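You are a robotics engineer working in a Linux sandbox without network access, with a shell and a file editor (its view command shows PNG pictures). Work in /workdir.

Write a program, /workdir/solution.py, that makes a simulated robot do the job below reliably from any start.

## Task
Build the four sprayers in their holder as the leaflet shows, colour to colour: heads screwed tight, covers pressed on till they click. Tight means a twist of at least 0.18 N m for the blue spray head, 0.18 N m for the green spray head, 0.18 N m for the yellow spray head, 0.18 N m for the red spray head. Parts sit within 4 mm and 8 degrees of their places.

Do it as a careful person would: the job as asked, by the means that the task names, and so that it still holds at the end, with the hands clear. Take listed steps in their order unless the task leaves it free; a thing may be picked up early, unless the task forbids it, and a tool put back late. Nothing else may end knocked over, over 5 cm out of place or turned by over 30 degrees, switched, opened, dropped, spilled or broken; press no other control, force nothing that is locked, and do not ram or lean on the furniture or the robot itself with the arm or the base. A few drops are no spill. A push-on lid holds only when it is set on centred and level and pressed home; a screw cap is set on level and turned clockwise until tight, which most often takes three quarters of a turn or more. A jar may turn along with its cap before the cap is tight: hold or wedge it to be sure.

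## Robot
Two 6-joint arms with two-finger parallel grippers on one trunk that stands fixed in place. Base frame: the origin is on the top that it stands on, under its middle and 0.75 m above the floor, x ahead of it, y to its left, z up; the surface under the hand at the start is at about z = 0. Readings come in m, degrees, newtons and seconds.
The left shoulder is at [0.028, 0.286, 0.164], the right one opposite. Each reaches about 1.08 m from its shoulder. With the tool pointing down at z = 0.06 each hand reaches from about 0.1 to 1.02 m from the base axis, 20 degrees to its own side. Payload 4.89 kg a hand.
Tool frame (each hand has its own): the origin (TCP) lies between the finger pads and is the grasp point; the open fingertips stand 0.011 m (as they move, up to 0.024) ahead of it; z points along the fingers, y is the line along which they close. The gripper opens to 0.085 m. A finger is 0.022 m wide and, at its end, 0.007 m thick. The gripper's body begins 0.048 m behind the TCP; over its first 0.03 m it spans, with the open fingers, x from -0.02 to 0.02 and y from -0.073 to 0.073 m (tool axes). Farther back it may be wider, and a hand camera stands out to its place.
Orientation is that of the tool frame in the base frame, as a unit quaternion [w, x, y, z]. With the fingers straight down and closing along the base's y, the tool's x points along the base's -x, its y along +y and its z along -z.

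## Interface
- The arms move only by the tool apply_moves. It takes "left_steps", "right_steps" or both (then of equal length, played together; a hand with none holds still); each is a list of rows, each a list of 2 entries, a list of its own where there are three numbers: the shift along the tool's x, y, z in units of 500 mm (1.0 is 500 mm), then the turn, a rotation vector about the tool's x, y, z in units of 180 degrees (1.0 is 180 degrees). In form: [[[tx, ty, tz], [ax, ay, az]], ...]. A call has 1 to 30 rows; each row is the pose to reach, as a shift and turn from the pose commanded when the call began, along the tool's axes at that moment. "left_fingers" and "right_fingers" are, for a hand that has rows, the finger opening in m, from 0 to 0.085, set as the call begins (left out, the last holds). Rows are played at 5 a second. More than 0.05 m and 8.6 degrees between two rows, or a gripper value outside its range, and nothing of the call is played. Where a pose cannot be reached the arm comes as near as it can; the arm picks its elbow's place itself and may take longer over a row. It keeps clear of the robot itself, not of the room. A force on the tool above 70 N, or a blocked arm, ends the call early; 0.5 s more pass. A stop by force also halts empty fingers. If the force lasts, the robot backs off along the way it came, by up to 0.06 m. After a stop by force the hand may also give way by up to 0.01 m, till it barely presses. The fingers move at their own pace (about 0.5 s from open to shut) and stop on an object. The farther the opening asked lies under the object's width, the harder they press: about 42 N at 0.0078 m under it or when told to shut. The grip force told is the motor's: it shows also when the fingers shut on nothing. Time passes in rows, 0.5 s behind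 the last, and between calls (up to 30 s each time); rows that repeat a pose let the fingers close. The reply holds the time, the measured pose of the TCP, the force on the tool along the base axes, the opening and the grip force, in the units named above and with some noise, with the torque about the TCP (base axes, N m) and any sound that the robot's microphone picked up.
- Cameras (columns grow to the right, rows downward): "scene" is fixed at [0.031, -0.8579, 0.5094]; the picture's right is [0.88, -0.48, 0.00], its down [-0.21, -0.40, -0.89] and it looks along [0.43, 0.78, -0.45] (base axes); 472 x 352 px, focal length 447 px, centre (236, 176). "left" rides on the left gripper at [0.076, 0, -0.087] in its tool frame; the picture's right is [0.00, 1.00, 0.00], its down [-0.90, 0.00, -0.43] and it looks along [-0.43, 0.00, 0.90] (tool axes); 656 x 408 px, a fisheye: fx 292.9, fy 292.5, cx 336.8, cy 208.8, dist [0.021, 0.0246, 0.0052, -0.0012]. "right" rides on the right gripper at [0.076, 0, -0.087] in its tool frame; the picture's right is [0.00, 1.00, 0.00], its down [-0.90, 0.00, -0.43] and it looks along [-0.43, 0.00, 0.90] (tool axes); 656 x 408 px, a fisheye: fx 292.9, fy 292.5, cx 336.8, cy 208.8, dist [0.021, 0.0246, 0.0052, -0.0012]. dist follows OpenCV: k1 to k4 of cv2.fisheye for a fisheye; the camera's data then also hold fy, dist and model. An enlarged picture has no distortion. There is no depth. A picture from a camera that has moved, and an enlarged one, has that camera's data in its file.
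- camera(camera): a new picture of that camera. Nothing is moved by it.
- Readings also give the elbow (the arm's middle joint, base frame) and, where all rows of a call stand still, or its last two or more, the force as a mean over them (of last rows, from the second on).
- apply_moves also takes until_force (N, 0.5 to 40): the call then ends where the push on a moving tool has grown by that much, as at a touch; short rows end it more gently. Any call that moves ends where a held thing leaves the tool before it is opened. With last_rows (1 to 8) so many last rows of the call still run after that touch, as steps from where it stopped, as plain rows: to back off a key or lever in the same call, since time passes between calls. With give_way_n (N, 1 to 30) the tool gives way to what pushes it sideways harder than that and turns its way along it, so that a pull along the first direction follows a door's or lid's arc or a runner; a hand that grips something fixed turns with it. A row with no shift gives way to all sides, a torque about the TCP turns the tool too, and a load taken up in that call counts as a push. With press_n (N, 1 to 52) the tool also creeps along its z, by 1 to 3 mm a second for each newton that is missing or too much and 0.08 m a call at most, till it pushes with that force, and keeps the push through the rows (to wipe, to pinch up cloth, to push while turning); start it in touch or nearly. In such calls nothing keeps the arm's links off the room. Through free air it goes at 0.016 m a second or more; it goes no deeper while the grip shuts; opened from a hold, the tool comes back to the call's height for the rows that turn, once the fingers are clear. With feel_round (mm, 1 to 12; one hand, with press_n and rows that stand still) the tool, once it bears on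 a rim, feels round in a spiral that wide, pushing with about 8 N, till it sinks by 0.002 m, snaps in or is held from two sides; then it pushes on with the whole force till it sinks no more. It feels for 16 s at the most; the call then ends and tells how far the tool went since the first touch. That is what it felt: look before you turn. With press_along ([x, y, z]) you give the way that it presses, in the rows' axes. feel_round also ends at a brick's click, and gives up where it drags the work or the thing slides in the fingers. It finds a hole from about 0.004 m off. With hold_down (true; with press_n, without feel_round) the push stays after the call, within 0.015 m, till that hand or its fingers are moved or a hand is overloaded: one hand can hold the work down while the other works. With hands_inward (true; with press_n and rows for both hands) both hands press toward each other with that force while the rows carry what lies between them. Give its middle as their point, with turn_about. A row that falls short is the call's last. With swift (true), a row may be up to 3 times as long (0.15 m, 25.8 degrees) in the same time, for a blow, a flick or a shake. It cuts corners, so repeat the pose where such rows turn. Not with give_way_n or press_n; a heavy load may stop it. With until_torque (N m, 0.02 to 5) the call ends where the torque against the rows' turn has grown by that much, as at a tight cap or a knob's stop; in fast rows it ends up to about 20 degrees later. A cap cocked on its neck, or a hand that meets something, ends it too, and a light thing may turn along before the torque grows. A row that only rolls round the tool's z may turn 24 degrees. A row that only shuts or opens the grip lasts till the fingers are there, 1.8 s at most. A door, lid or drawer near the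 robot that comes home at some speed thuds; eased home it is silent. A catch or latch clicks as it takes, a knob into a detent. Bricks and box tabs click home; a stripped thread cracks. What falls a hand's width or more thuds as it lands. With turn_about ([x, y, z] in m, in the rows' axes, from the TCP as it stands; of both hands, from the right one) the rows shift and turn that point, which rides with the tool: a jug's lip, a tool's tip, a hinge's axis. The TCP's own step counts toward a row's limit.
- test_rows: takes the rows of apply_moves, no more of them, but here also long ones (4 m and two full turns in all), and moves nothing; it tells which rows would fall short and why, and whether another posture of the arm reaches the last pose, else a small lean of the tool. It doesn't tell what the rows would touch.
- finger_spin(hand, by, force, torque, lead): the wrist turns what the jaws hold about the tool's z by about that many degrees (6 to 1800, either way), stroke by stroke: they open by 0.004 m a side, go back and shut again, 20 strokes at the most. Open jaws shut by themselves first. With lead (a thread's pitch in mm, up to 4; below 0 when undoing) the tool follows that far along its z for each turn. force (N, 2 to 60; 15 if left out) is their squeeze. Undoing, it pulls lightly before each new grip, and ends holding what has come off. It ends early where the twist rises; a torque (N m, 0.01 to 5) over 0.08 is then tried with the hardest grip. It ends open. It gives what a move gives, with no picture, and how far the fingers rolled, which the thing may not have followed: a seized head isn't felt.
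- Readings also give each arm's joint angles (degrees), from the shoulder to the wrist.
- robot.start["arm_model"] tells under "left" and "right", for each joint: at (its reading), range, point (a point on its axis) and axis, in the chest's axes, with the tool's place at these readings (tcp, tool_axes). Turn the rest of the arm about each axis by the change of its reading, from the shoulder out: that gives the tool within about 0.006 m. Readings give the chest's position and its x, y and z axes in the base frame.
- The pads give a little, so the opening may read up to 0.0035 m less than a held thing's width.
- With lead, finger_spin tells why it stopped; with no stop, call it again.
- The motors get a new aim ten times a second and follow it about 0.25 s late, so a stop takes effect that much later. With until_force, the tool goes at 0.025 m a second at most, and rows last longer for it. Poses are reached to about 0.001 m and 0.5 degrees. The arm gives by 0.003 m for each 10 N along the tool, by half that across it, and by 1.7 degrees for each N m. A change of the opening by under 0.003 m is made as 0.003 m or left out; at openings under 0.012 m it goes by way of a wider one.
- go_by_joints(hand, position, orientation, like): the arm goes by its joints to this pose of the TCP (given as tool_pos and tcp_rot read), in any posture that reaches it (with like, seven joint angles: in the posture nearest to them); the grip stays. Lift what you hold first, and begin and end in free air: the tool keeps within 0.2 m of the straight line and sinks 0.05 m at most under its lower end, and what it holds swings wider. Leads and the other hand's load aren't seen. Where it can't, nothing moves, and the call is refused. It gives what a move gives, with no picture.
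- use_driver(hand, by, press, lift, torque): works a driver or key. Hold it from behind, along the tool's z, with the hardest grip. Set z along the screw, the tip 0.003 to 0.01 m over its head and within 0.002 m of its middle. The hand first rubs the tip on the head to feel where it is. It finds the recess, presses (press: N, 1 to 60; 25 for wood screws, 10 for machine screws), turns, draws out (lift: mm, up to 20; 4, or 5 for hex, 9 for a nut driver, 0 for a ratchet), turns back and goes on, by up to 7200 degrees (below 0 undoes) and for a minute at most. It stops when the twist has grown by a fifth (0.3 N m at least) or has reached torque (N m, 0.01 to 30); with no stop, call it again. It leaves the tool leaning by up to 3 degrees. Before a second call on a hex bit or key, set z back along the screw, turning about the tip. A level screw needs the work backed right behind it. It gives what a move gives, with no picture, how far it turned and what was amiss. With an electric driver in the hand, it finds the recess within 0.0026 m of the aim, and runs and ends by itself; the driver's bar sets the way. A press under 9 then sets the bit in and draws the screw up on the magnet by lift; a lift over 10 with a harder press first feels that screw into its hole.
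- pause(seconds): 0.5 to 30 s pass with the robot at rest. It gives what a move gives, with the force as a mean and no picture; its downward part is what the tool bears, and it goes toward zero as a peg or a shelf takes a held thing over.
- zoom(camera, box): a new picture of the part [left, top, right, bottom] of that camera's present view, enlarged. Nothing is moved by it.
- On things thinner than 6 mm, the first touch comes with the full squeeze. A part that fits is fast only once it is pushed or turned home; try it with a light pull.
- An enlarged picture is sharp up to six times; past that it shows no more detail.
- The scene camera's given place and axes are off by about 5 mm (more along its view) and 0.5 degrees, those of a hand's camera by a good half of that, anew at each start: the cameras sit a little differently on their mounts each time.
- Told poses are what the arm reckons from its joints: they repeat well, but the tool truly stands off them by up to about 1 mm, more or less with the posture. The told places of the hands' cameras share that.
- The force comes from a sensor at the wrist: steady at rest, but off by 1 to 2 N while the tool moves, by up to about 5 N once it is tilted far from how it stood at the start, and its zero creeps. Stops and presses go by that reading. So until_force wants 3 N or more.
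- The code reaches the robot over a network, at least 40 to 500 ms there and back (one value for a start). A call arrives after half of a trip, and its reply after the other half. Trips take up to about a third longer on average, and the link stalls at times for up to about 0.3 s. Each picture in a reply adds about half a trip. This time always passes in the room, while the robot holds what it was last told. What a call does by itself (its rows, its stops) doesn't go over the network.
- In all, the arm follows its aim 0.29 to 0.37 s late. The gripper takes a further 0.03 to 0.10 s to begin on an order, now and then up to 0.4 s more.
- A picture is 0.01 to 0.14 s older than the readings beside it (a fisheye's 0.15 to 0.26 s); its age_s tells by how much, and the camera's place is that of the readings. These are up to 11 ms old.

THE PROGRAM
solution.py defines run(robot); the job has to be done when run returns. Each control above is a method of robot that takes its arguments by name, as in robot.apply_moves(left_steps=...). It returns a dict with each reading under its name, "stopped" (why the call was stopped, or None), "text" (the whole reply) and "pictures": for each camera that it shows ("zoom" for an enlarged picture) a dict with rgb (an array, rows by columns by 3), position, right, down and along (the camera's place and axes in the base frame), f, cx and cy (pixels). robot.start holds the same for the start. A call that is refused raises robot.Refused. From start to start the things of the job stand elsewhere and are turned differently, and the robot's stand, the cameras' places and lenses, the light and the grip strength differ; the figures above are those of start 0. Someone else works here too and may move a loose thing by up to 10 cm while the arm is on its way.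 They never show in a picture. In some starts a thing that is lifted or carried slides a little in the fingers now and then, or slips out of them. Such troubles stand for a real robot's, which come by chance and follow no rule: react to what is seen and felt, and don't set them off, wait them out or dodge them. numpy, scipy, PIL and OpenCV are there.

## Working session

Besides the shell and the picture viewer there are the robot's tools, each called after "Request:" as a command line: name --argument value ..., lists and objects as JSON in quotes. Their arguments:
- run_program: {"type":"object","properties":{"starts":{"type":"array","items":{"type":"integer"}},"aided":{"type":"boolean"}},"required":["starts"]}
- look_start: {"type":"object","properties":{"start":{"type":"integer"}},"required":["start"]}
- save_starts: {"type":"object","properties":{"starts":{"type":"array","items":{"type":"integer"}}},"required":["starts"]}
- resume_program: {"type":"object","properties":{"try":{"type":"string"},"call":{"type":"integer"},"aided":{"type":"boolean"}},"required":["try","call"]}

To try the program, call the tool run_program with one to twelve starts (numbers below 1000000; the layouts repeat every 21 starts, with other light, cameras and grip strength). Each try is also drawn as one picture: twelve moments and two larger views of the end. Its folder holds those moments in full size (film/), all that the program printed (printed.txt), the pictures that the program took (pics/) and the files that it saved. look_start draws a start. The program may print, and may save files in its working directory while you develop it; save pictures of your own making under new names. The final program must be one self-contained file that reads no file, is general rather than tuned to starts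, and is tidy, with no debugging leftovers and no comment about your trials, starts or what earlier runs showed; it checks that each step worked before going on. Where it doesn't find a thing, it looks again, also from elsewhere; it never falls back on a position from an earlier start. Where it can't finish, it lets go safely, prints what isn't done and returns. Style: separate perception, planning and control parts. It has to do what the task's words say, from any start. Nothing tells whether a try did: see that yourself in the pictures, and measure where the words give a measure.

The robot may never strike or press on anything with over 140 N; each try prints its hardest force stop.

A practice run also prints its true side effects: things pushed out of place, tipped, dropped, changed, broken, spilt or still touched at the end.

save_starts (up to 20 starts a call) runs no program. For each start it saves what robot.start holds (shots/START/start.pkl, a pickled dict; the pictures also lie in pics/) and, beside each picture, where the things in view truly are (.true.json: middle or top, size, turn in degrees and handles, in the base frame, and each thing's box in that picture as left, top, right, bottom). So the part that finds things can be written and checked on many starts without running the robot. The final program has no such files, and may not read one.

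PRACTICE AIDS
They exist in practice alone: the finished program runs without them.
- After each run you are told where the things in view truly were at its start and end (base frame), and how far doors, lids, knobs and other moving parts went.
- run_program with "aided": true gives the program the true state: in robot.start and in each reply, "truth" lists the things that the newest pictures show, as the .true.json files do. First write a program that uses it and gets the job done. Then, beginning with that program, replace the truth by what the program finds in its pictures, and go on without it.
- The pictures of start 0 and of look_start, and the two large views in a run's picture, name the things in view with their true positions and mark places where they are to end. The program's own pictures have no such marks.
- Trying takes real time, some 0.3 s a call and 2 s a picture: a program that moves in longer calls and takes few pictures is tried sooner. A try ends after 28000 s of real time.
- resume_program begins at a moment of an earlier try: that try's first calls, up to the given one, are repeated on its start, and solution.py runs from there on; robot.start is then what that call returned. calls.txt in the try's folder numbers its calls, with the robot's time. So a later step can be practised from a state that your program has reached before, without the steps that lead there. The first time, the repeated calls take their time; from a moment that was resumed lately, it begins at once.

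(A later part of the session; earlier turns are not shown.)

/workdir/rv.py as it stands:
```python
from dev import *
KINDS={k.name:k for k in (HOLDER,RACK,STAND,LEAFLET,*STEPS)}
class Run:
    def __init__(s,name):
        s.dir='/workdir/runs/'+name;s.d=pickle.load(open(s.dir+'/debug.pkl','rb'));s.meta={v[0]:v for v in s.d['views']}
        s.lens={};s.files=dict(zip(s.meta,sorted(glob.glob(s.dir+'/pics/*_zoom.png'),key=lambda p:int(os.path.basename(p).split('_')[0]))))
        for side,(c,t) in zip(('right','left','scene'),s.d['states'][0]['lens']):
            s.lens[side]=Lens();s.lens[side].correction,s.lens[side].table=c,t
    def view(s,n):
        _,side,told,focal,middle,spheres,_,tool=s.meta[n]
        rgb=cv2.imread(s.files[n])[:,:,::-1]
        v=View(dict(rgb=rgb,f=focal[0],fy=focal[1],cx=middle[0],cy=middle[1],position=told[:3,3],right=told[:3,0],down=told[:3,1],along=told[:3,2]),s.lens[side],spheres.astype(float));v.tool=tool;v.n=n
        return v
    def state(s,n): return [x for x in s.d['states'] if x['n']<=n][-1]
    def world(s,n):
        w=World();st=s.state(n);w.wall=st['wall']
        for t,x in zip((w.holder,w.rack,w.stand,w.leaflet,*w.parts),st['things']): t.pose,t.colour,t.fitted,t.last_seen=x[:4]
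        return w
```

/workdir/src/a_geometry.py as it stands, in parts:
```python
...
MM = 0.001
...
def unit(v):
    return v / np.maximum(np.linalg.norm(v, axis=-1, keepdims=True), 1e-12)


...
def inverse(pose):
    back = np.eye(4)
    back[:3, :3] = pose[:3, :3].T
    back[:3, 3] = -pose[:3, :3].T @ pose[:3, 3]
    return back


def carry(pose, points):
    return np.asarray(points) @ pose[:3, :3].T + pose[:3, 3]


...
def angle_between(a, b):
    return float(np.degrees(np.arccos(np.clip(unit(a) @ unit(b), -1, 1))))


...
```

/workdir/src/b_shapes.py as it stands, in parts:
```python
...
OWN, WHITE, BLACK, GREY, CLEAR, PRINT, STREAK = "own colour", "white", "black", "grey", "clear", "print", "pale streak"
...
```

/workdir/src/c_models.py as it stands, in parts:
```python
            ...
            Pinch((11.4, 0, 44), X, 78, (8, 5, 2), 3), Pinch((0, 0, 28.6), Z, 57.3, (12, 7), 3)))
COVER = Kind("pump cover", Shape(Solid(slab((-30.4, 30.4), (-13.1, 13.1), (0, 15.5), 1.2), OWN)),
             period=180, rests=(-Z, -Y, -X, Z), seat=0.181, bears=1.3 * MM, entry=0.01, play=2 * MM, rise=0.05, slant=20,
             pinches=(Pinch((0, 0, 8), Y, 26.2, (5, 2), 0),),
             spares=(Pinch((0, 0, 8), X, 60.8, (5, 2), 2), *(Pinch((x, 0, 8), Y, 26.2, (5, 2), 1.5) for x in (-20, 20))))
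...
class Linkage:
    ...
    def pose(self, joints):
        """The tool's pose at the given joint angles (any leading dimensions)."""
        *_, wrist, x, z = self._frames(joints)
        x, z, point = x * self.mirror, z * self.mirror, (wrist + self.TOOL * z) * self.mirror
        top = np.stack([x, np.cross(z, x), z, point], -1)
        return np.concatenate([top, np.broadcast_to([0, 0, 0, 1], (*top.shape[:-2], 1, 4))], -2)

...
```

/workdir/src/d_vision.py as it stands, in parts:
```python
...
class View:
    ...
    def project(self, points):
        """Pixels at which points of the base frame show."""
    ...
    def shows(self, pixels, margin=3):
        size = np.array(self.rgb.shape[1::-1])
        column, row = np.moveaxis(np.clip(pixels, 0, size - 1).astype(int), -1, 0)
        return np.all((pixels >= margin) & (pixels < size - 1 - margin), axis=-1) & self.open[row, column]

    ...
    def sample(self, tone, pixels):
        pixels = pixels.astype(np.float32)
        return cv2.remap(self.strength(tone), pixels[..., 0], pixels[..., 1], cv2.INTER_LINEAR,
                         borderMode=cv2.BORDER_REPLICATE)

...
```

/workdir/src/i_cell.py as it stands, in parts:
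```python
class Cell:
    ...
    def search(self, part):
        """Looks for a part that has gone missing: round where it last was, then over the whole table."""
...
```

```bash
cd /workdir; sed -n 1,185p src/f_world.py
```

```text
def paint(canvas, view, shape, pose, tone, corner=(0, 0), scale=1.0):
    """Draws where a shape shows a tone (or any); the canvas begins at a corner of the view and has its own scale."""
    eye = carry(inverse(pose), view.pose[:3, 3])

    def polygon(points):
        return cv2.convexHull((((view.project(carry(pose, points)) - corner + 0.5) * scale - 0.5) * 16).astype(np.float32))

    def fill(outline, value):
        if outline is not None:
            cv2.fillConvexPoly(canvas, np.clip(outline, -1e5, 1e5).astype(np.int32), value, shift=4)

    for solid in sorted(shape.opaque, key=lambda solid: -np.linalg.norm(solid.centre - eye)):
        corners = solid.hull.corners
        fill(polygon(corners), int(tone in (None, solid.tone) or (solid.tone == OWN and tone in COLOURS)))
        if solid.sleeve and abs(eye[2] - solid.centre[2]) > solid.half[2]:
            fill(polygon(corners[(corners[:, 2] > solid.centre[2]) == (eye[2] > solid.centre[2])]), 0)
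        if solid.hole is not None:
            upper = solid.hole.corners[:, 2] > solid.centre[2]
            fill(cv2.intersectConvexConvex(polygon(solid.hole.corners[upper]), polygon(solid.hole.corners[~upper]))[1], 0)
    return canvas


def marked_point(kind):
    """The middle of the solids by which a kind is seen."""
    corners = np.concatenate([solid.hull.corners for solid in kind.shape.solids if solid.tone in kind.tones])
    return (corners.min(0) + corners.max(0)) / 2


def guesses(thing, view, pixel, level, count=3):
    """The rest poses on a level in which a thing best explains the patch at a pixel, each with its score."""
    kind, tone, mark = thing.kind, thing.tones[0], marked_point(thing.kind)
    point = view.on_level(pixel, level + 0.03)
    size = max(np.linalg.norm(solid.hull.corners - mark, axis=1).max() for solid in kind.shape.solids if solid.tone in kind.tones)
    radius = np.linalg.norm(view.project(point + size * unit(np.cross(X, point - view.pose[:3, 3]))) - pixel)
    scale, half, slack = min(1.0, 26 / radius), 50, 22
    corner = pixel - (half + slack) / scale
    warp = np.c_[np.eye(2) * scale, (0.5 - corner) * scale - 0.5]
    seen = membership(tone, view.strength(tone)) * view.open
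    seen = cv2.warpAffine(cv2.GaussianBlur(seen, (0, 0), 0.4 / scale), warp, (2 * (half + slack),) * 2)
    reach = int(min(slack, 0.8 * radius * scale))
    seen = seen[slack - reach:len(seen) - slack + reach, slack - reach:len(seen) - slack + reach]
    scored = []
    for rank, down in enumerate(kind.rests[:1] if kind is TUBE else kind.rests):
        period = (kind.period or 1) if abs(down[2]) > 0.99 else 180 if kind in (BOTTLE, COVER) else 360
        for yaw in np.arange(0, period, 12):
            pose = resting(kind.shape, down, yaw, 0.008 if kind is TUBE else level)
            height = carry(pose, mark)[2]
            placed = shift(*view.on_level(pixel, height) - carry(pose, mark)) @ pose
            inside = paint(np.zeros((2 * half,) * 2, np.uint8), view, kind.shape, placed, tone, corner + slack / scale, scale)
            if inside.sum() < 6:
                continue
            rim = cv2.dilate(inside, disc(3)) - inside
            scores = cv2.matchTemplate(seen, (inside / inside.sum() - rim / rim.sum()).astype(np.float32), cv2.TM_CCORR)
            _, score, _, place = cv2.minMaxLoc(scores)
            moved = view.on_level(pixel + (np.array(place) - reach) / scale, height) - carry(pose, mark)
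            scored.append((score - 0.02 * bool(rank), shift(*moved) @ pose))
    best = []
    for score, pose in sorted(scored, key=lambda entry: -entry[0]):
        if len(best) < count and score > 0.3 and all(misfit(kind, pose, other)[1] > 30 for _, other in best):
            best.append((score, pose))
    return best


def streaks(view):
    """The two ends of each long, thin, pale line in a view."""
    count, labels, stats, middles = cv2.connectedComponentsWithStats(((view.strength(STREAK) > 0.4) & view.open).astype(np.uint8))
    for k in range(1, count):
        if stats[k, 2:4].max() > view.focal[0] / 16:
            offsets = np.argwhere(labels == k)[:, ::-1] - middles[k]
            _, spread, axes = np.linalg.svd(offsets, full_matrices=False)
            if spread[0] > 6 * spread[1]:
                yield middles[k] + np.outer(np.percentile(offsets @ axes[0], (0, 100)), axes[0])


def fallen_tube(view, ends, views):
    """The pose of a tube whose shaft runs down from the first end of a streak, and how well the views show it."""
    length = 2 * TUBE.shape.solids[0].half[2]
    top_heights, low_heights = np.reshape(np.meshgrid(np.arange(5, 130, 2.5), np.arange(2.5, 100, 2.5)), (2, -1, 1)) * MM
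    tops, lows = view.on_level(ends[0], top_heights), view.on_level(ends[1], low_heights)
    ups = unit(tops - lows)
    shafts = tops[:, None] - ups[:, None] * np.linspace(0.05, 0.95, 16)[:, None] * length
    scores = np.where(np.abs(shafts[:, [0, -1], 2] - [11.4 * MM, 2.9 * MM]).max(1) < 1.3 * MM, 0.2, 0)   # flat is likeliest
    middle = view.on_level(ends.mean(0), 0.02)
    showing = [each for each in views if each.shows(each.project(middle))]
    for each in sorted(showing, key=lambda each: np.linalg.norm(each.pose[:3, 3] - middle))[:5]:
        pixels = each.project(shafts)
        scores += ((each.sample(STREAK, pixels) - 0.2) * each.shows(pixels)).mean(1)
    scores[(np.linalg.norm(tops - lows, axis=1) > 1.1 * length) | (shafts[:, -1, 2] < 0)] = -np.inf
    best = scores.argmax()
    across = unit(np.cross(ups[best], Z))
    pose = shift(*tops[best] - length * ups[best])
    pose[:3, :3] = np.c_[np.cross(across, ups[best]), across, ups[best]]
    return pose, scores[best]


def nearest_twin(kind, pose, reference):
    """The pose, out of those in which a kind looks the same, that is nearest to a reference."""
    if kind in (RING, COVER) and pose[:3, 2] @ reference[:3, 2] < 0:
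        pose = pose @ shift(z=2 * kind.shape.centre[2]) @ turn(X, 180)
    offset = heading(inverse(pose) @ reference)
    return pose @ turn(Z, offset - (wrapped(offset, kind.period) if kind.period else 0))


def misfit(kind, pose, reference):
    """Distance and angle between two poses of a kind."""
    mark = shift(*marked_point(kind))
    return separation(nearest_twin(kind, pose, reference) @ mark, reference @ mark)


def share(result):
    return result.agreed.sum() / max(result.expected.sum(), 1)


def support(result):
    """How well the pictures bear a fit out: about one for each view that agrees fully."""
    shares = result.agreed / (result.expected + 12)
    return float(np.maximum(2 * shares - 1, -0.35)[result.expected > 25].sum())


def shown_area(thing, pose, view, others):
    """How many pixels of a view show a thing's tone when it is at a pose."""
    eye, mark = view.pose[:3, 3], carry(pose, marked_point(thing.kind))
    if not view.faces(mark):
        return 0
    canvas = np.zeros(view.open[::2, ::2].shape, np.uint8)
    pixels = 2 * np.argwhere(paint(canvas, view, thing.kind.shape, pose, thing.tones[0], scale=0.5) & view.open[::2, ::2])
    if not len(pixels):
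        return 0
    points = eye + view.rays(pixels[::len(pixels) // 30 + 1, ::-1]) * (np.linalg.norm(mark - eye) - 0.01)
    hidden = np.zeros(len(points), bool)
    for other in in_line(thing, pose, view, others):
        hidden |= other.kind.shape.blocks(carry(inverse(other.pose), eye), carry(inverse(other.pose), points))
    framed = view.shows(view.project(carry(pose, thing.kind.shape.corners)), 0).mean() if thing.kind is HEAD else 1
    return 4 * len(pixels) * ((1 - hidden.mean()) * framed) ** 2


def best_views(thing, pose, views, others, count=5):
    """The views that show most of a thing at a pose."""
    areas = np.array([shown_area(thing, pose, view, others) for view in views])
    return [views[k] for k in np.argsort(-areas)[:count] if areas[k] > 40]


def level_under(point, things):
    """The height of the plate or block that a point is over, or of the table."""
    for thing in things:
        if thing.kind in (HOLDER, RACK, STAND):
            plate = thing.kind.shape.solids[0]
            if np.all(np.abs(carry(inverse(thing.pose), point) - plate.centre)[:2] < plate.half[:2]):
                return 2 * plate.half[2]
    return 0.0


def nozzle_first(pose, views):
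    """A head's colour looks nearly the same from both ends; this is the pose that has the white nozzle and trigger right."""
    plate, trigger, nozzle = (HEAD.shape.solids[k] for k in (2, 4, 6))
    poses = pose, pose @ shift(2 * plate.centre[0] * abs(pose[2, 2])) @ turn(Z, 180)
    points = np.concatenate([(solid.centre + solid.hull.corners) / 2 for solid in (trigger, nozzle)])
    whiteness = np.zeros(2)
    for view in views:
        pixels = view.project(np.array([carry(each, points) for each in poses]))
        whiteness += (view.sample(WHITE, pixels) * view.shows(pixels).all(0)).mean(1)
    return poses[whiteness.argmax()]


def settle(thing, pose, views, others, reaches=(7, 3.5, 1.5)):
    """Fits a thing that lies about: flat on the table or on a plate, unless leaning fits clearly better."""
    kind = thing.kind
    pivot = shift(*carry(pose, marked_point(kind)))
    pose = fit(thing, pose, views, others, pivot, leeway((10, 10, 2), (0.01, 0.01, 15)), reaches[:-1]).pose
    if kind is HEAD:
        pose = fit(thing, nozzle_first(pose, views), views, others, pivot, leeway((10, 10, 2), (0.01, 0.01, 15)), (5,)).pose
    level = level_under(carry(pose, kind.shape.centre), others) if kind.pinches else 0.0
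    lowered = shift(z=level - carry(pose, kind.shape.corners)[:, 2].min()) @ pose
    flat = fit(thing, lowered, views, others, pivot, leeway((10, 10, 0.01), (0.01, 0.01, 15)), reaches[-2:])
    if 0.25 < share(flat) < 0.92 and kind.pinches and len(views) > 1:
        leaning = fit(thing, pose, views, others, pivot, leeway((10, 10, 6), (10, 10, 15)), (6, *reaches[-2:]))
        leans = np.linalg.norm(leaning.pose[2, :3] - flat.pose[2, :3]) > np.radians(2.5)
        if leans and share(leaning) > share(flat) + 0.08 and carry(leaning.pose, kind.shape.corners)[:, 2].min() > -3 * MM:
            return leaning
    return flat


def closeness(thing, pose, view):
```

```bash
cd /workdir; grep -nE "green pump cover" runs/045_start49/log.txt | grep -E "searched|slipped|inhand|ERR" | head -14 | cut -c1-170; cat > t.py <<'E'
from rv import *
def crop(R,n,c,s=0.045,o=300):
    v=R.view(n);p=v.project(c);r=np.linalg.norm(v.project(c+s*v.pose[:3,0])-p)
    M=np.array([[o/2/r,0,o/2-p[0]*o/2/r],[0,o/2/r,o/2-p[1]*o/2/r]]);im=cv2.warpAffine(v.rgb,M,(o,o),flags=cv2.INTER_CUBIC);cv2.putText(im,str(n),(4,16),0,0.5,(255,255,255));return im
R=Run('045_start49');ims=[]
fs=[f for f in R.d['fits'] if f[1]=='pump cover' and f[2]=='green'];seen=set()
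for f in fs:
    if f[0] in seen or f[0] not in R.meta: continue
    seen.add(f[0]);ims.append(crop(R,f[0],carry(f[4],COVER.shape.centre)))
ims=ims[:15];ims+=[ims[0]*0]*(15-len(ims))
cv2.imwrite('m.png',np.vstack([np.hstack(ims[i:i+5]) for i in(0,5,10)])[:,:,::-1])
E
OMP_NUM_THREADS=1 python t.py
```

```text
199:     fit green pump cover 228/239 moved [-0.4 -0.5 0.0] [0.0 0.0 0.0] ERR [0.3 0.0 -0.2] yaw -0.7 tilt 0.0/0
683:     fit green pump cover 129/132 moved [-1.0 0.2 -0.0] [0.0 -0.0 0.3] ERR [-0.7 0.2 -0.2] yaw -0.4 tilt 0.0/0
686:     fit green pump cover 132/132 moved [0.1 0.2 -0.0] [0.0 -0.0 -0.0] ERR [-0.6 0.4 -0.3] yaw -0.4 tilt 0.0/0
692:!! TROUBLE the green pump cover has slipped
701:-- searched green pump cover calls 5 at [194 183 8] tilt 0  | true [193 183 8] tilt 180
707:     fit green pump cover 126/126 moved [-2.3 0.5 -0.0] [0.0 0.0 0.0] ERR [-1.1 0.5 -0.3] yaw -0.2 tilt 0.0/180
710:     fit green pump cover 132/132 moved [0.7 0.3 -0.0] [-0.0 0.0 0.1] ERR [-0.4 0.8 -0.3] yaw -0.1 tilt 0.0/180
717:     fit green pump cover 86/87 moved [-0.3 -0.2 0.8] [-0.0 0.2 -0.1] ERR [-1.0 0.4 -0.6] yaw -0.3 tilt 0.5/180
718:     fit green pump cover 87/89 moved [-0.5 -0.2 1.2] [-0.0 -0.2 -0.1] ERR [-1.1 0.7 -1.1] yaw -0.3 tilt 0.1/180
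719:     inhand green pump cover [-0.3 -0.2 0.8] [-0.0 0.2 -0.1] close 0.94
740:     fit green pump cover 87/90 moved [0.0 0.1 0.1] [-0.0 0.1 0.0] ERR [-1.0 0.8 -1.5] yaw -0.3 tilt 0.0/180
741:     fit green pump cover 87/90 moved [0.0 0.1 0.2] [-0.0 0.1 0.0] ERR [-1.0 0.8 -1.5] yaw -0.3 tilt 0.1/180
742:     inhand green pump cover [0.0 0.1 0.1] [-0.0 0.1 0.0] close 0.94
788:     fit green pump cover 85/89 moved [0.5 -0.3 -0.3] [-0.0 -0.3 0.2] ERR [-1.9 0.2 -1.8] yaw -0.5 tilt 0.1/180
```

View /workdir/m.png

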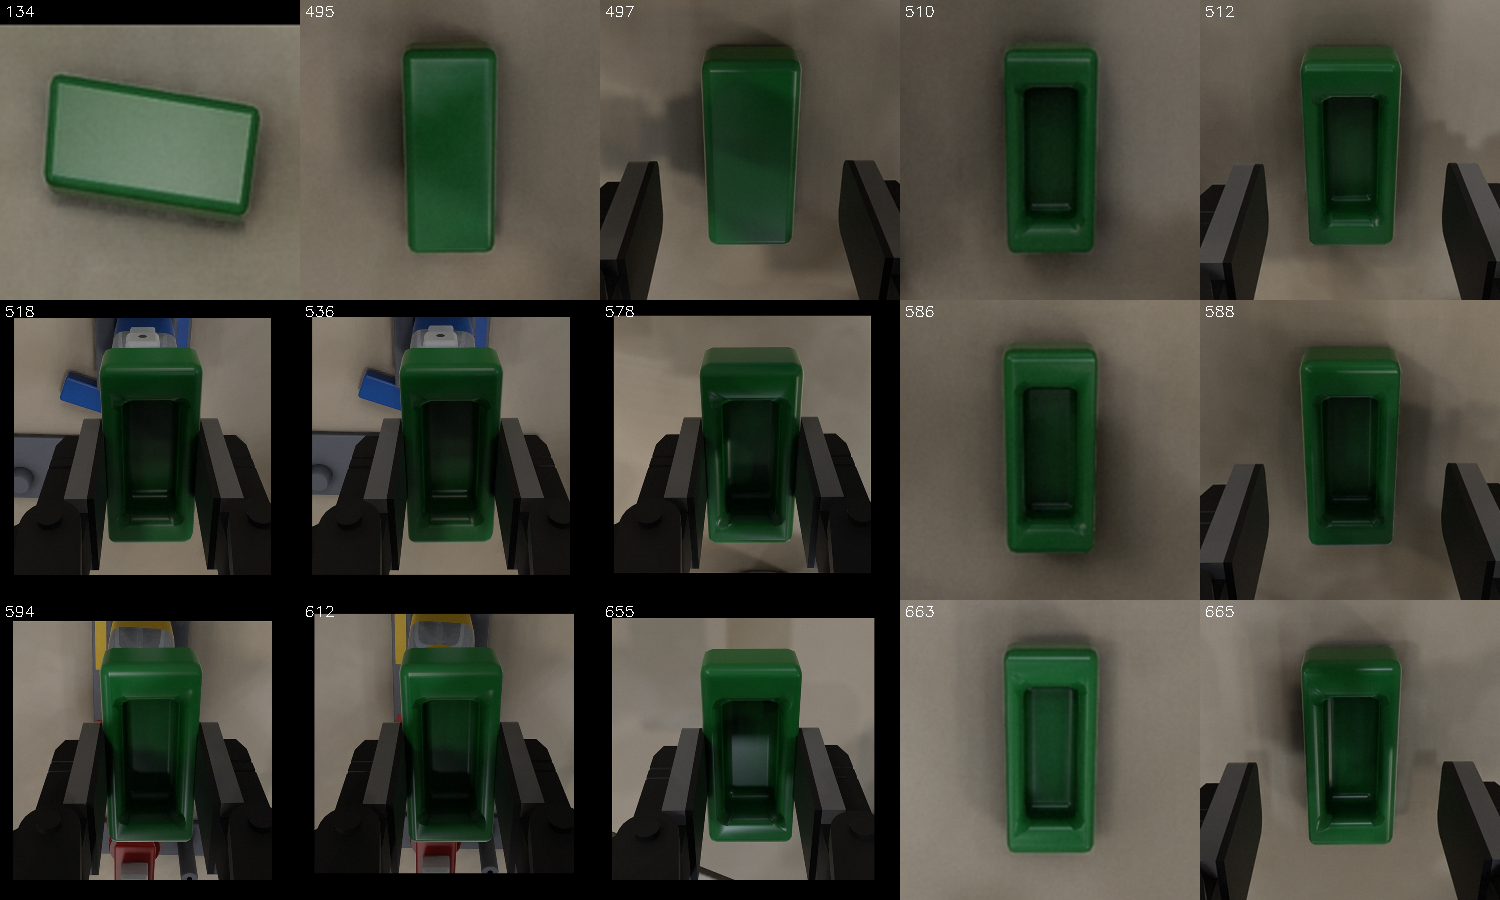

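```bash
cd /workdir; sed -n '/^class World/,/def find_leaflet/p' src/f_world.py | sed -n '22,175p'; sed -n '75,145p' src/d_vision.py
```

```text
    def fitted(self, kind, colour):
        """The part of a kind that is on the sprayer of a colour, or None."""
        return next((part for part in self.parts if part.kind is kind and part.colour == colour and part.fitted), None)

    def seat(self, kind, colour):
        """The pose in which a part of a kind ends on the sprayer of a colour."""
        if kind is COVER:
            return self.fitted(HEAD, colour).pose @ shift(4.05 * MM, 0, COVER.seat - HEAD.seat)
        return self.holder.pose @ shift((COLOURS.index(colour) - 1.5) * POCKET_PITCH, 0, kind.seat)

    def expect_tubes(self):
        """Notes the rack's empty posts as the places in which to look for the tubes that have not been seen."""
        posts = [] if self.rack.pose is None else [self.rack.pose @ shift(*post.centre[:2], 8 * MM) for post in RACK.shape.solids[1:]]
        for tube, post in zip((part for part in self.missing if part.kind is TUBE), (post for post in posts if self._vacant(TUBE, post))):
            tube.last_pose = post

    def find_on_post(self, part, views):
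        """Looks whether a missing tube stands in the rack where it is expected. One view is enough for that."""
        if part.kind is TUBE and part.pose is None and part.last_pose[2, 2] > 0.999 and part.last_pose[2, 3] < 0.012:
            part.pose = part.last_pose
            if not any(self.refit(part, [view]) for view in views):
                part.forget()

    def find_on_seat(self, part, views):
        """Looks whether a part that went missing over its seat is in it or is caught on it."""
        kind = part.kind
        for colour in COLOURS if kind is TUBE else [part.colour]:
            if self.fitted(kind, colour) or (kind is COVER and not self.fitted(HEAD, colour)):
                continue
            seat = self.seat(kind, colour)
            if np.linalg.norm((seat - part.last_pose)[:2, 3]) > 0.03:
                continue
            finds = []
            for height in kind.bears, kind.entry:
                pose = shift(*seat[:3, 3] + height * Z) @ turn(Z, heading(part.last_pose))
                pivot, showing = shift(*carry(pose, marked_point(kind))), best_views(part, pose, views, self.known)
                finds.append(fit(part, pose, showing, self.known, pivot, leeway((3, 3, 2), (3, 3, 5)), (6, 3, 1.5)))
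            best = max(finds, key=support)
            if support(best) > 0.5 and share(best) > 0.6:
                home = not kind.bears and misfit(kind, best.pose, seat)[0] < 4 * MM
                part.pose, part.fitted, part.colour = nearest_twin(kind, seat, best.pose) if home else best.pose, home, colour

    def unexplained(self, view, tone):
        """Patches of a tone over the table that no known thing accounts for."""
        covered = np.zeros(view.open.shape, np.uint8)
        for thing in self.known:
            drawn = None if thing.kind is LEAFLET or tone == GREY or (thing.kind, tone) == (HOLDER, BLACK) else tone
            if drawn in (None, *thing.tones) and view.faces(thing.centre):
                covered |= paint(np.zeros_like(covered), view, thing.kind.shape, thing.pose, drawn)
        mask = cv2.morphologyEx(view.mask(tone).astype(np.uint8), cv2.MORPH_CLOSE, disc(1)) > cv2.dilate(covered, disc(3))
        found = []
        for pixel, area in patches(mask, core=view.strength(tone) > np.interp(0.85, (0, 1), TONE_RAMPS[tone])):
            point = view.on_level(pixel, 0.14 if tone == BLACK else 0.02)
            sight = point - view.pose[:3, 3]
            size = area * (sight @ view.pose[:3, 2]) ** 3 / np.linalg.norm(sight) / view.focal.prod()
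            least, most = {GREY: (4000, 40000), BLACK: (120, 900)}.get(tone, (120, 5000))
            if -0.12 < point[0] < 0.76 and -0.72 < point[1] < self.wall + 0.03 and least < size / MM ** 2 < most:
                found.append((pixel, point, size))
        return found

    def detect(self, views, wanted):
        """Looks for the wanted things among the unexplained patches, the first ones first, and notes where they are."""
        for tone in (GREY, *COLOURS, BLACK) * 2:
            tried, finds = [], []
            while missing := {thing.kind: thing for thing in wanted[::-1] if thing.pose is None and thing.tones[0] == tone}:
                seeds = [(size / np.linalg.norm(point - view.pose[:3, 3]) ** 2, view, pixel) for view in views
                         for pixel, point, size in self.unexplained(view, tone)
                         if not any(view is old and np.linalg.norm(pixel - place) < 8 for old, place in tried)]
                sure = False
                for _, view, pixel in sorted(seeds, key=lambda seed: -seed[0])[:40 - len(tried)]:
                    tried.append((view, pixel))
                    find = self._explain(missing.values(), view, pixel, views)
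                    finds += [find] if find else []
                    if sure := bool(find) and support(find[1]) > 1.2 and share(find[1]) > 0.87:
                        break
                finds = [(kind, result) for kind, result in finds if kind in missing and self._vacant(kind, result.pose)]
                if not finds:
                    break
                kind, result = finds[-1] if sure else max(finds, key=lambda find: support(find[1]))
                missing[kind].pose = result.pose
        for tube in wanted:
            if tube.kind is TUBE and tube.pose is None:
                tube.pose = self._find_fallen(tube, views)

    def _find_fallen(self, tube, views):
        """The pose of a tube that lies or leans somewhere, from its shaft and its gasket, or None."""
        finds = [fallen_tube(view, way, views) for view in views for ends in streaks(view) for way in (ends, ends[::-1])]
        for pose, score in sorted(finds, key=lambda find: -find[1])[:12]:
            if score > 0.75 and self._vacant(TUBE, pose):
                result = fit(tube, pose, best_views(tube, pose, views, self.known), self.known, pose @ shift(*marked_point(TUBE)),
                             leeway((0.3, 1, 8), (0.3, 0.3, 0.01)), (8, 4, 2))
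                if share(result) > 0.4 and result.agreed.sum() > 25:
                    return result.pose
        return None

    def _explain(self, things, seed_view, pixel, views):
        """The kind and fit that best explain a patch, or None."""
        levels = {0.0, level_under(seed_view.on_level(pixel, 0.05), [self.holder])}
        ranked = sorted(((score, thing, pose) for thing in things for level in levels if thing.kind.pinches or not level
                         for score, pose in guesses(thing, seed_view, pixel, level)), key=lambda entry: -entry[0])
        finds = []
        for score, thing, pose in ranked[:5]:
            if score > ranked[0][0] - 0.2:
                result = settle(thing, pose, best_views(thing, pose, views, self.known), self.known)
                if support(result) > 0.6 and share(result) > 0.6 and (result.agreed > 15).sum() >= 2:
                    finds.append((thing.kind, result))
                    if share(result) > 0.93:
                        break
        return max(finds, key=lambda find: share(find[1]), default=None)

    def _vacant(self, kind, pose):
        """Whether there is room for a kind at a pose: it is neither sunk into the holder nor where a part is."""
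        mark = carry(pose, marked_point(kind))
        return mark[2] > level_under(mark, [self.holder]) and all(
            np.linalg.norm(carry(part.pose, marked_point(part.kind)) - mark) > 0.018 for part in self.parts if part.pose is not None)

    def refit(self, thing, views, spread=None, reaches=(5, 2.5, 1.2)):
        """Fits a known thing anew. True: it is there; False: it is not; None: the views do not tell."""
        if spread is None:
            leaning = 3 * (angle_between(thing.pose[:3, 2], Z) > 0.5)
            spread = leeway((4, 4, 0.01), 0.01 + np.array([leaning, leaning, 5]) * (thing.kind is not TUBE))
        pivot = shift(*carry(thing.pose, marked_point(thing.kind)))
        result = fit(thing, thing.pose, views, self.known, pivot, spread, reaches)
        if result.expected.sum() < 40:
            return None
        if share(result) < 0.5:
            return False
        thing.pose = result.pose
        return True

    def review(self, views, near, radius):
        """Checks the loose parts near a point, and forgets where those are that have gone."""
        for part in sorted(self.loose, key=lambda part: np.linalg.norm(part.centre - near)):
            if np.linalg.norm((part.centre - near)[:2]) < radius:
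                showing = best_views(part, part.pose, views, self.known, 3)
                if showing and self.refit(part, showing) is False:
                    part.forget()

    def find_leaflet(self, views):
            bent = theta = np.maximum(np.linalg.norm(across, axis=-1, keepdims=True), 1e-9)
            for _ in range(6):
                theta = bent / np.polyval([*self.distortion[::-1], 1], theta ** 2)
            across, depth = across * np.sin(theta) / bent, np.cos(theta)
        return unit(np.concatenate([across, depth], -1)) @ self.pose[:3, :3].T

    def on_level(self, pixels, height):
        """Points at the given height that pixels show."""
        rays, origin = self.rays(pixels), self.pose[:3, 3]
        return origin + rays * (height - origin[2]) / np.minimum(rays[..., 2:], -1e-3)

    def faces(self, point):
        return (point - self.pose[:3, 3]) @ self.pose[:3, 2] > 0.05

    def shows(self, pixels, margin=3):
        size = np.array(self.rgb.shape[1::-1])
        column, row = np.moveaxis(np.clip(pixels, 0, size - 1).astype(int), -1, 0)
        return np.all((pixels >= margin) & (pixels < size - 1 - margin), axis=-1) & self.open[row, column]

    def strength(self, tone):
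        """How strongly each pixel has a tone, judged against the table's colour."""
        if tone not in self.maps:
            relative = log_colour(cv2.GaussianBlur(self.rgb, (0, 0), 0.6)) - self.lens.table
            r, g, b = np.moveaxis(relative + TABLE_TINT, -1, 0)
            if tone == "red":
                value = r - g - 0.4 * np.maximum(g - b, 0)
            elif tone == "green":
                value = g - np.maximum(r, b)
            elif tone == "blue":
                value = b - np.maximum(r, g)
            elif tone == "yellow":
                value = np.minimum(r, g) - b - 1.5 * np.maximum(np.abs(r - g - 0.15) - 0.17, 0)
            elif tone == BLACK:
                value = -relative.max(-1)
            elif tone == WHITE:
                value = np.clip(np.min([1.3 + (b - r) / 0.16, 2.5 - (b - r) / 0.15, 2 - np.abs(2 * g - r - b) / 0.2, 1.8 + 2 * g], 0), 0, 1)
            elif tone == STREAK:
                paler, brighter = (cv2.morphologyEx(cv2.GaussianBlur(each, (0, 0), 1), cv2.MORPH_TOPHAT, disc(self.focal[0] / 55))
                                   for each in (b - r, g))
                value = np.minimum(np.maximum(paler / 0.12, brighter / 0.7), 1) * self.strength(WHITE)
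            elif tone == PRINT:
                value = cv2.GaussianBlur(cv2.morphologyEx(g, cv2.MORPH_BLACKHAT, np.ones((31, 31))), (0, 0), 2.5)
            else:
                value = np.minimum(b - r + 0.22, 0.3) * 2 - relative[..., 1] * 0.3
            self.maps[tone] = value.astype(np.float32)
        return self.maps[tone]

    def sample(self, tone, pixels):
        pixels = pixels.astype(np.float32)
        return cv2.remap(self.strength(tone), pixels[..., 0], pixels[..., 1], cv2.INTER_LINEAR,
                         borderMode=cv2.BORDER_REPLICATE)

    def mask(self, tone):
        return (membership(tone, self.strength(tone)) > 0.5) & self.open


def patches(mask, least=12, core=None):
    """The middle and the area of each connected patch of a mask that has some pixels in the core."""
    count, labels, stats, middles = cv2.connectedComponentsWithStats(mask.astype(np.uint8))
    areas = stats[:, cv2.CC_STAT_AREA]
    cores = areas if core is None else np.bincount(labels[core], minlength=count)
    return [(middles[k], areas[k]) for k in range(1, count) if areas[k] >= least and cores[k] >= 0.2 * areas[k]]


def membership(tone, strength, lenience=0.0):
    """How surely a strength means a tone, from 0 to 1. With lenience a paler one counts for something too."""
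    low, high = TONE_RAMPS[tone]
    low -= lenience * (high - low)
    return np.clip((strength - low) / (high - low), 0, 1)
```

```bash
cd /workdir; cat > t.py <<'E'
from rv import *
import re
def stepof(view,pose,face):
    eye=carry(inverse(pose),view.pose[:3,3]);z=face*15.5*MM;cos=unit(eye-z*Z)[2]*(2*face-1)
    if cos<0.3: return None
    u=np.linspace(-1,1,9)[:,None]
    mid=np.concatenate([u*17*X+s*7.9*Y for s in(-1,1)]+[u[::2]*5*Y+s*19.6*X for s in(-1,1)])*MM+z*Z
    out=np.concatenate([0*u+s*Y for s in(-1,1)]+[0*u[::2]+s*X for s in(-1,1)])
    px=view.project(carry(pose,mid[:,None]+out[:,None]*np.linspace(-3,3,7)[:,None]*MM))
    ok=view.shows(px).all(1)
    if ok.sum()<10: return None
    d=view.sample(BLACK,px)[ok]
    scale=view.focal[0]/np.linalg.norm(eye)*MM
    return cos,scale,np.median(d[:,:3].max(1)-d[:,4:].min(1)),np.median(np.abs(np.diff(d,2,axis=1)).max(1))
rows=[]
for name in sorted(glob.glob('runs/045_start*')+glob.glob('runs/042_start*')):
  try: R=Run(name[5:])
  except Exception as e: continue
  L=open(R.dir+'/log.txt').read().split('\n');tl=[l for l in L if l.startswith('     fit ')]
  seen=set()
  if len(tl)!=len(R.d['fits']): print(name,'mismatch');continue
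  cur={}
  for f,l in zip(R.d['fits'],tl):
    if f[1]!='pump cover' or f[0] not in R.meta or (f[0],f[2]) in seen: continue
    seen.add((f[0],f[2]));m=re.search(r'tilt [\d.]+/(\d+)',l);a,e=map(int,re.search(r' (\d+)/(\d+)',l).groups())
    if a<0.6*e or e<40: continue
    v=R.view(f[0])
    for face in 0,1:
        s=stepof(v,f[4],face)
        if s: rows.append((name[5:],f[0],f[2],int(m.group(1)) if m else -1,round(angle_between(f[4][:3,2],Z)),face,*np.round(s,2)))
pickle.dump(rows,open('tmp/hol.pkl','wb'))
for t in 0,180,-1:
    x=np.array([r[-2:] for r in rows if (abs(r[3]-t)<20 if t>=0 else r[3]<0) and (r[3]>=0 or t<0)])
    print(t,len(x),np.percentile(x,[0,1,5,50,95,99,100],axis=0).T.round(2))
for r in rows:
    if 20<r[3]<160 or (r[3]<20 and (r[-2]>0.15)): print(*r)
E
OMP_NUM_THREADS=1 python t.py | head -70
```

```text
0 283 [[-0.03 -0.01  0.    0.02  0.07  0.09  0.11]
 [ 0.01  0.01  0.02  0.04  0.11  0.17  0.24]]
180 32 [[0.72 0.72 0.73 0.86 1.1  1.11 1.12]
 [0.39 0.39 0.4  0.53 0.71 0.74 0.75]]
-1 365 [[-0.07 -0.02  0.    0.02  0.67  0.86  0.99]
 [ 0.01  0.01  0.01  0.04  0.37  0.49  0.7 ]]
042_start38 619 red -1 88 0 0.43 4.46 0.62 0.22
042_start38 625 red -1 90 0 0.55 7.85 0.44 0.2
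042_start39 703 yellow -1 0 1 0.96 1.91 0.75 0.25
042_start39 705 yellow -1 0 1 0.86 4.21 0.73 0.43
042_start39 711 yellow -1 1 1 0.81 7.34 0.56 0.39
042_start39 729 yellow -1 0 1 0.81 7.34 0.6 0.41
042_start39 772 yellow -1 0 1 0.81 7.33 0.48 0.45
042_start39 779 yellow -1 0 1 0.96 1.91 0.67 0.23
042_start39 781 yellow -1 0 1 0.86 4.2 0.56 0.32
042_start39 787 yellow -1 0 1 0.81 7.34 0.42 0.3
042_start39 805 yellow -1 0 1 0.81 7.31 0.4 0.32
042_start39 847 yellow -1 0 1 0.8 7.3 0.48 0.38
042_start39 855 yellow -1 0 1 0.99 1.91 0.57 0.24
042_start39 857 yellow -1 0 1 0.92 4.07 0.65 0.26
042_start39 863 yellow -1 1 1 0.89 7.36 0.45 0.22
042_start39 881 yellow -1 0 1 0.89 7.37 0.47 0.25
042_start39 923 yellow -1 0 1 0.89 7.38 0.76 0.41
042_start39 930 yellow -1 0 1 0.99 1.92 0.58 0.27
042_start39 932 yellow -1 0 1 0.92 4.07 0.67 0.28
042_start39 938 yellow -1 0 1 0.89 7.34 0.27 0.21
042_start39 956 yellow -1 0 1 0.89 7.35 0.25 0.24
042_start39 998 yellow -1 0 1 0.89 7.35 0.78 0.38
042_start39 1007 yellow -1 0 1 0.96 1.92 0.64 0.31
042_start39 1009 yellow -1 0 1 0.86 4.21 0.56 0.37
042_start39 1015 yellow -1 0 1 0.81 7.34 0.61 0.28
042_start39 1033 yellow -1 0 1 0.81 7.32 0.62 0.32
042_start39 1075 yellow -1 0 1 0.8 7.33 0.85 0.31
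042_start39 1084 yellow -1 0 1 0.79 1.9 0.43 0.17
042_start39 1086 yellow -1 0 1 0.65 4.37 0.39 0.18
042_start39 1092 yellow -1 0 1 0.54 7.38 0.32 0.13
042_start39 1110 yellow -1 0 1 0.54 7.37 0.17 0.18
042_start39 1152 yellow -1 0 1 0.54 7.36 0.37 0.18
042_start39 1159 yellow -1 0 1 0.8 1.9 0.43 0.19
042_start39 1161 yellow -1 0 1 0.65 4.37 0.39 0.23
042_start39 1168 yellow -1 0 1 0.54 7.39 0.49 0.35
042_start39 1186 yellow -1 0 1 0.54 7.37 0.65 0.39
042_start39 1229 yellow -1 0 1 0.53 7.37 0.39 0.18
042_start39 1237 yellow -1 0 1 0.96 1.91 0.7 0.3
042_start39 1239 yellow -1 0 1 0.86 4.21 0.56 0.29
042_start39 1245 yellow -1 0 1 0.81 7.33 0.4 0.28
042_start39 1263 yellow -1 0 1 0.81 7.33 0.44 0.3
042_start39 1306 yellow -1 0 1 0.8 7.31 0.47 0.42
042_start40 685 yellow -1 0 1 0.96 1.9 0.59 0.2
042_start40 687 yellow -1 0 1 0.85 4.16 0.59 0.4
042_start40 693 yellow -1 0 1 0.8 7.33 0.66 0.33
042_start40 711 yellow -1 0 1 0.8 7.32 0.59 0.27
042_start40 754 yellow -1 0 1 0.8 7.35 0.63 0.32
042_start40 761 yellow -1 0 1 0.96 1.9 0.56 0.19
042_start40 763 yellow -1 0 1 0.85 4.16 0.62 0.29
042_start40 769 yellow -1 0 1 0.79 7.31 0.71 0.5
042_start40 787 yellow -1 0 1 0.8 7.31 0.74 0.52
042_start40 829 yellow -1 0 1 0.8 7.33 0.68 0.31
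042_start40 838 yellow -1 0 1 0.81 1.89 0.57 0.17
042_start40 840 yellow -1 0 1 0.64 4.37 0.56 0.29
042_start40 846 yellow -1 0 1 0.54 7.33 0.37 0.33
042_start40 864 yellow -1 0 1 0.55 7.33 0.36 0.27
042_start40 906 yellow -1 0 1 0.56 7.33 0.44 0.32
045_start49 586 green -1 0 1 0.96 1.98 0.9 0.26
045_start49 588 green -1 0 1 0.85 4.51 0.86 0.48
045_start49 663 green -1 0 1 0.96 1.98 0.73 0.37
045_start49 665 green -1 0 1 0.85 4.51 0.94 0.43
045_start49 892 green -1 0 1 0.96 1.93 0.99 0.7
045_start49 894 green -1 0 1 0.86 4.3 0.8 0.57
045_start49 1094 green -1 0 1 0.96 1.99 0.8 0.36
```

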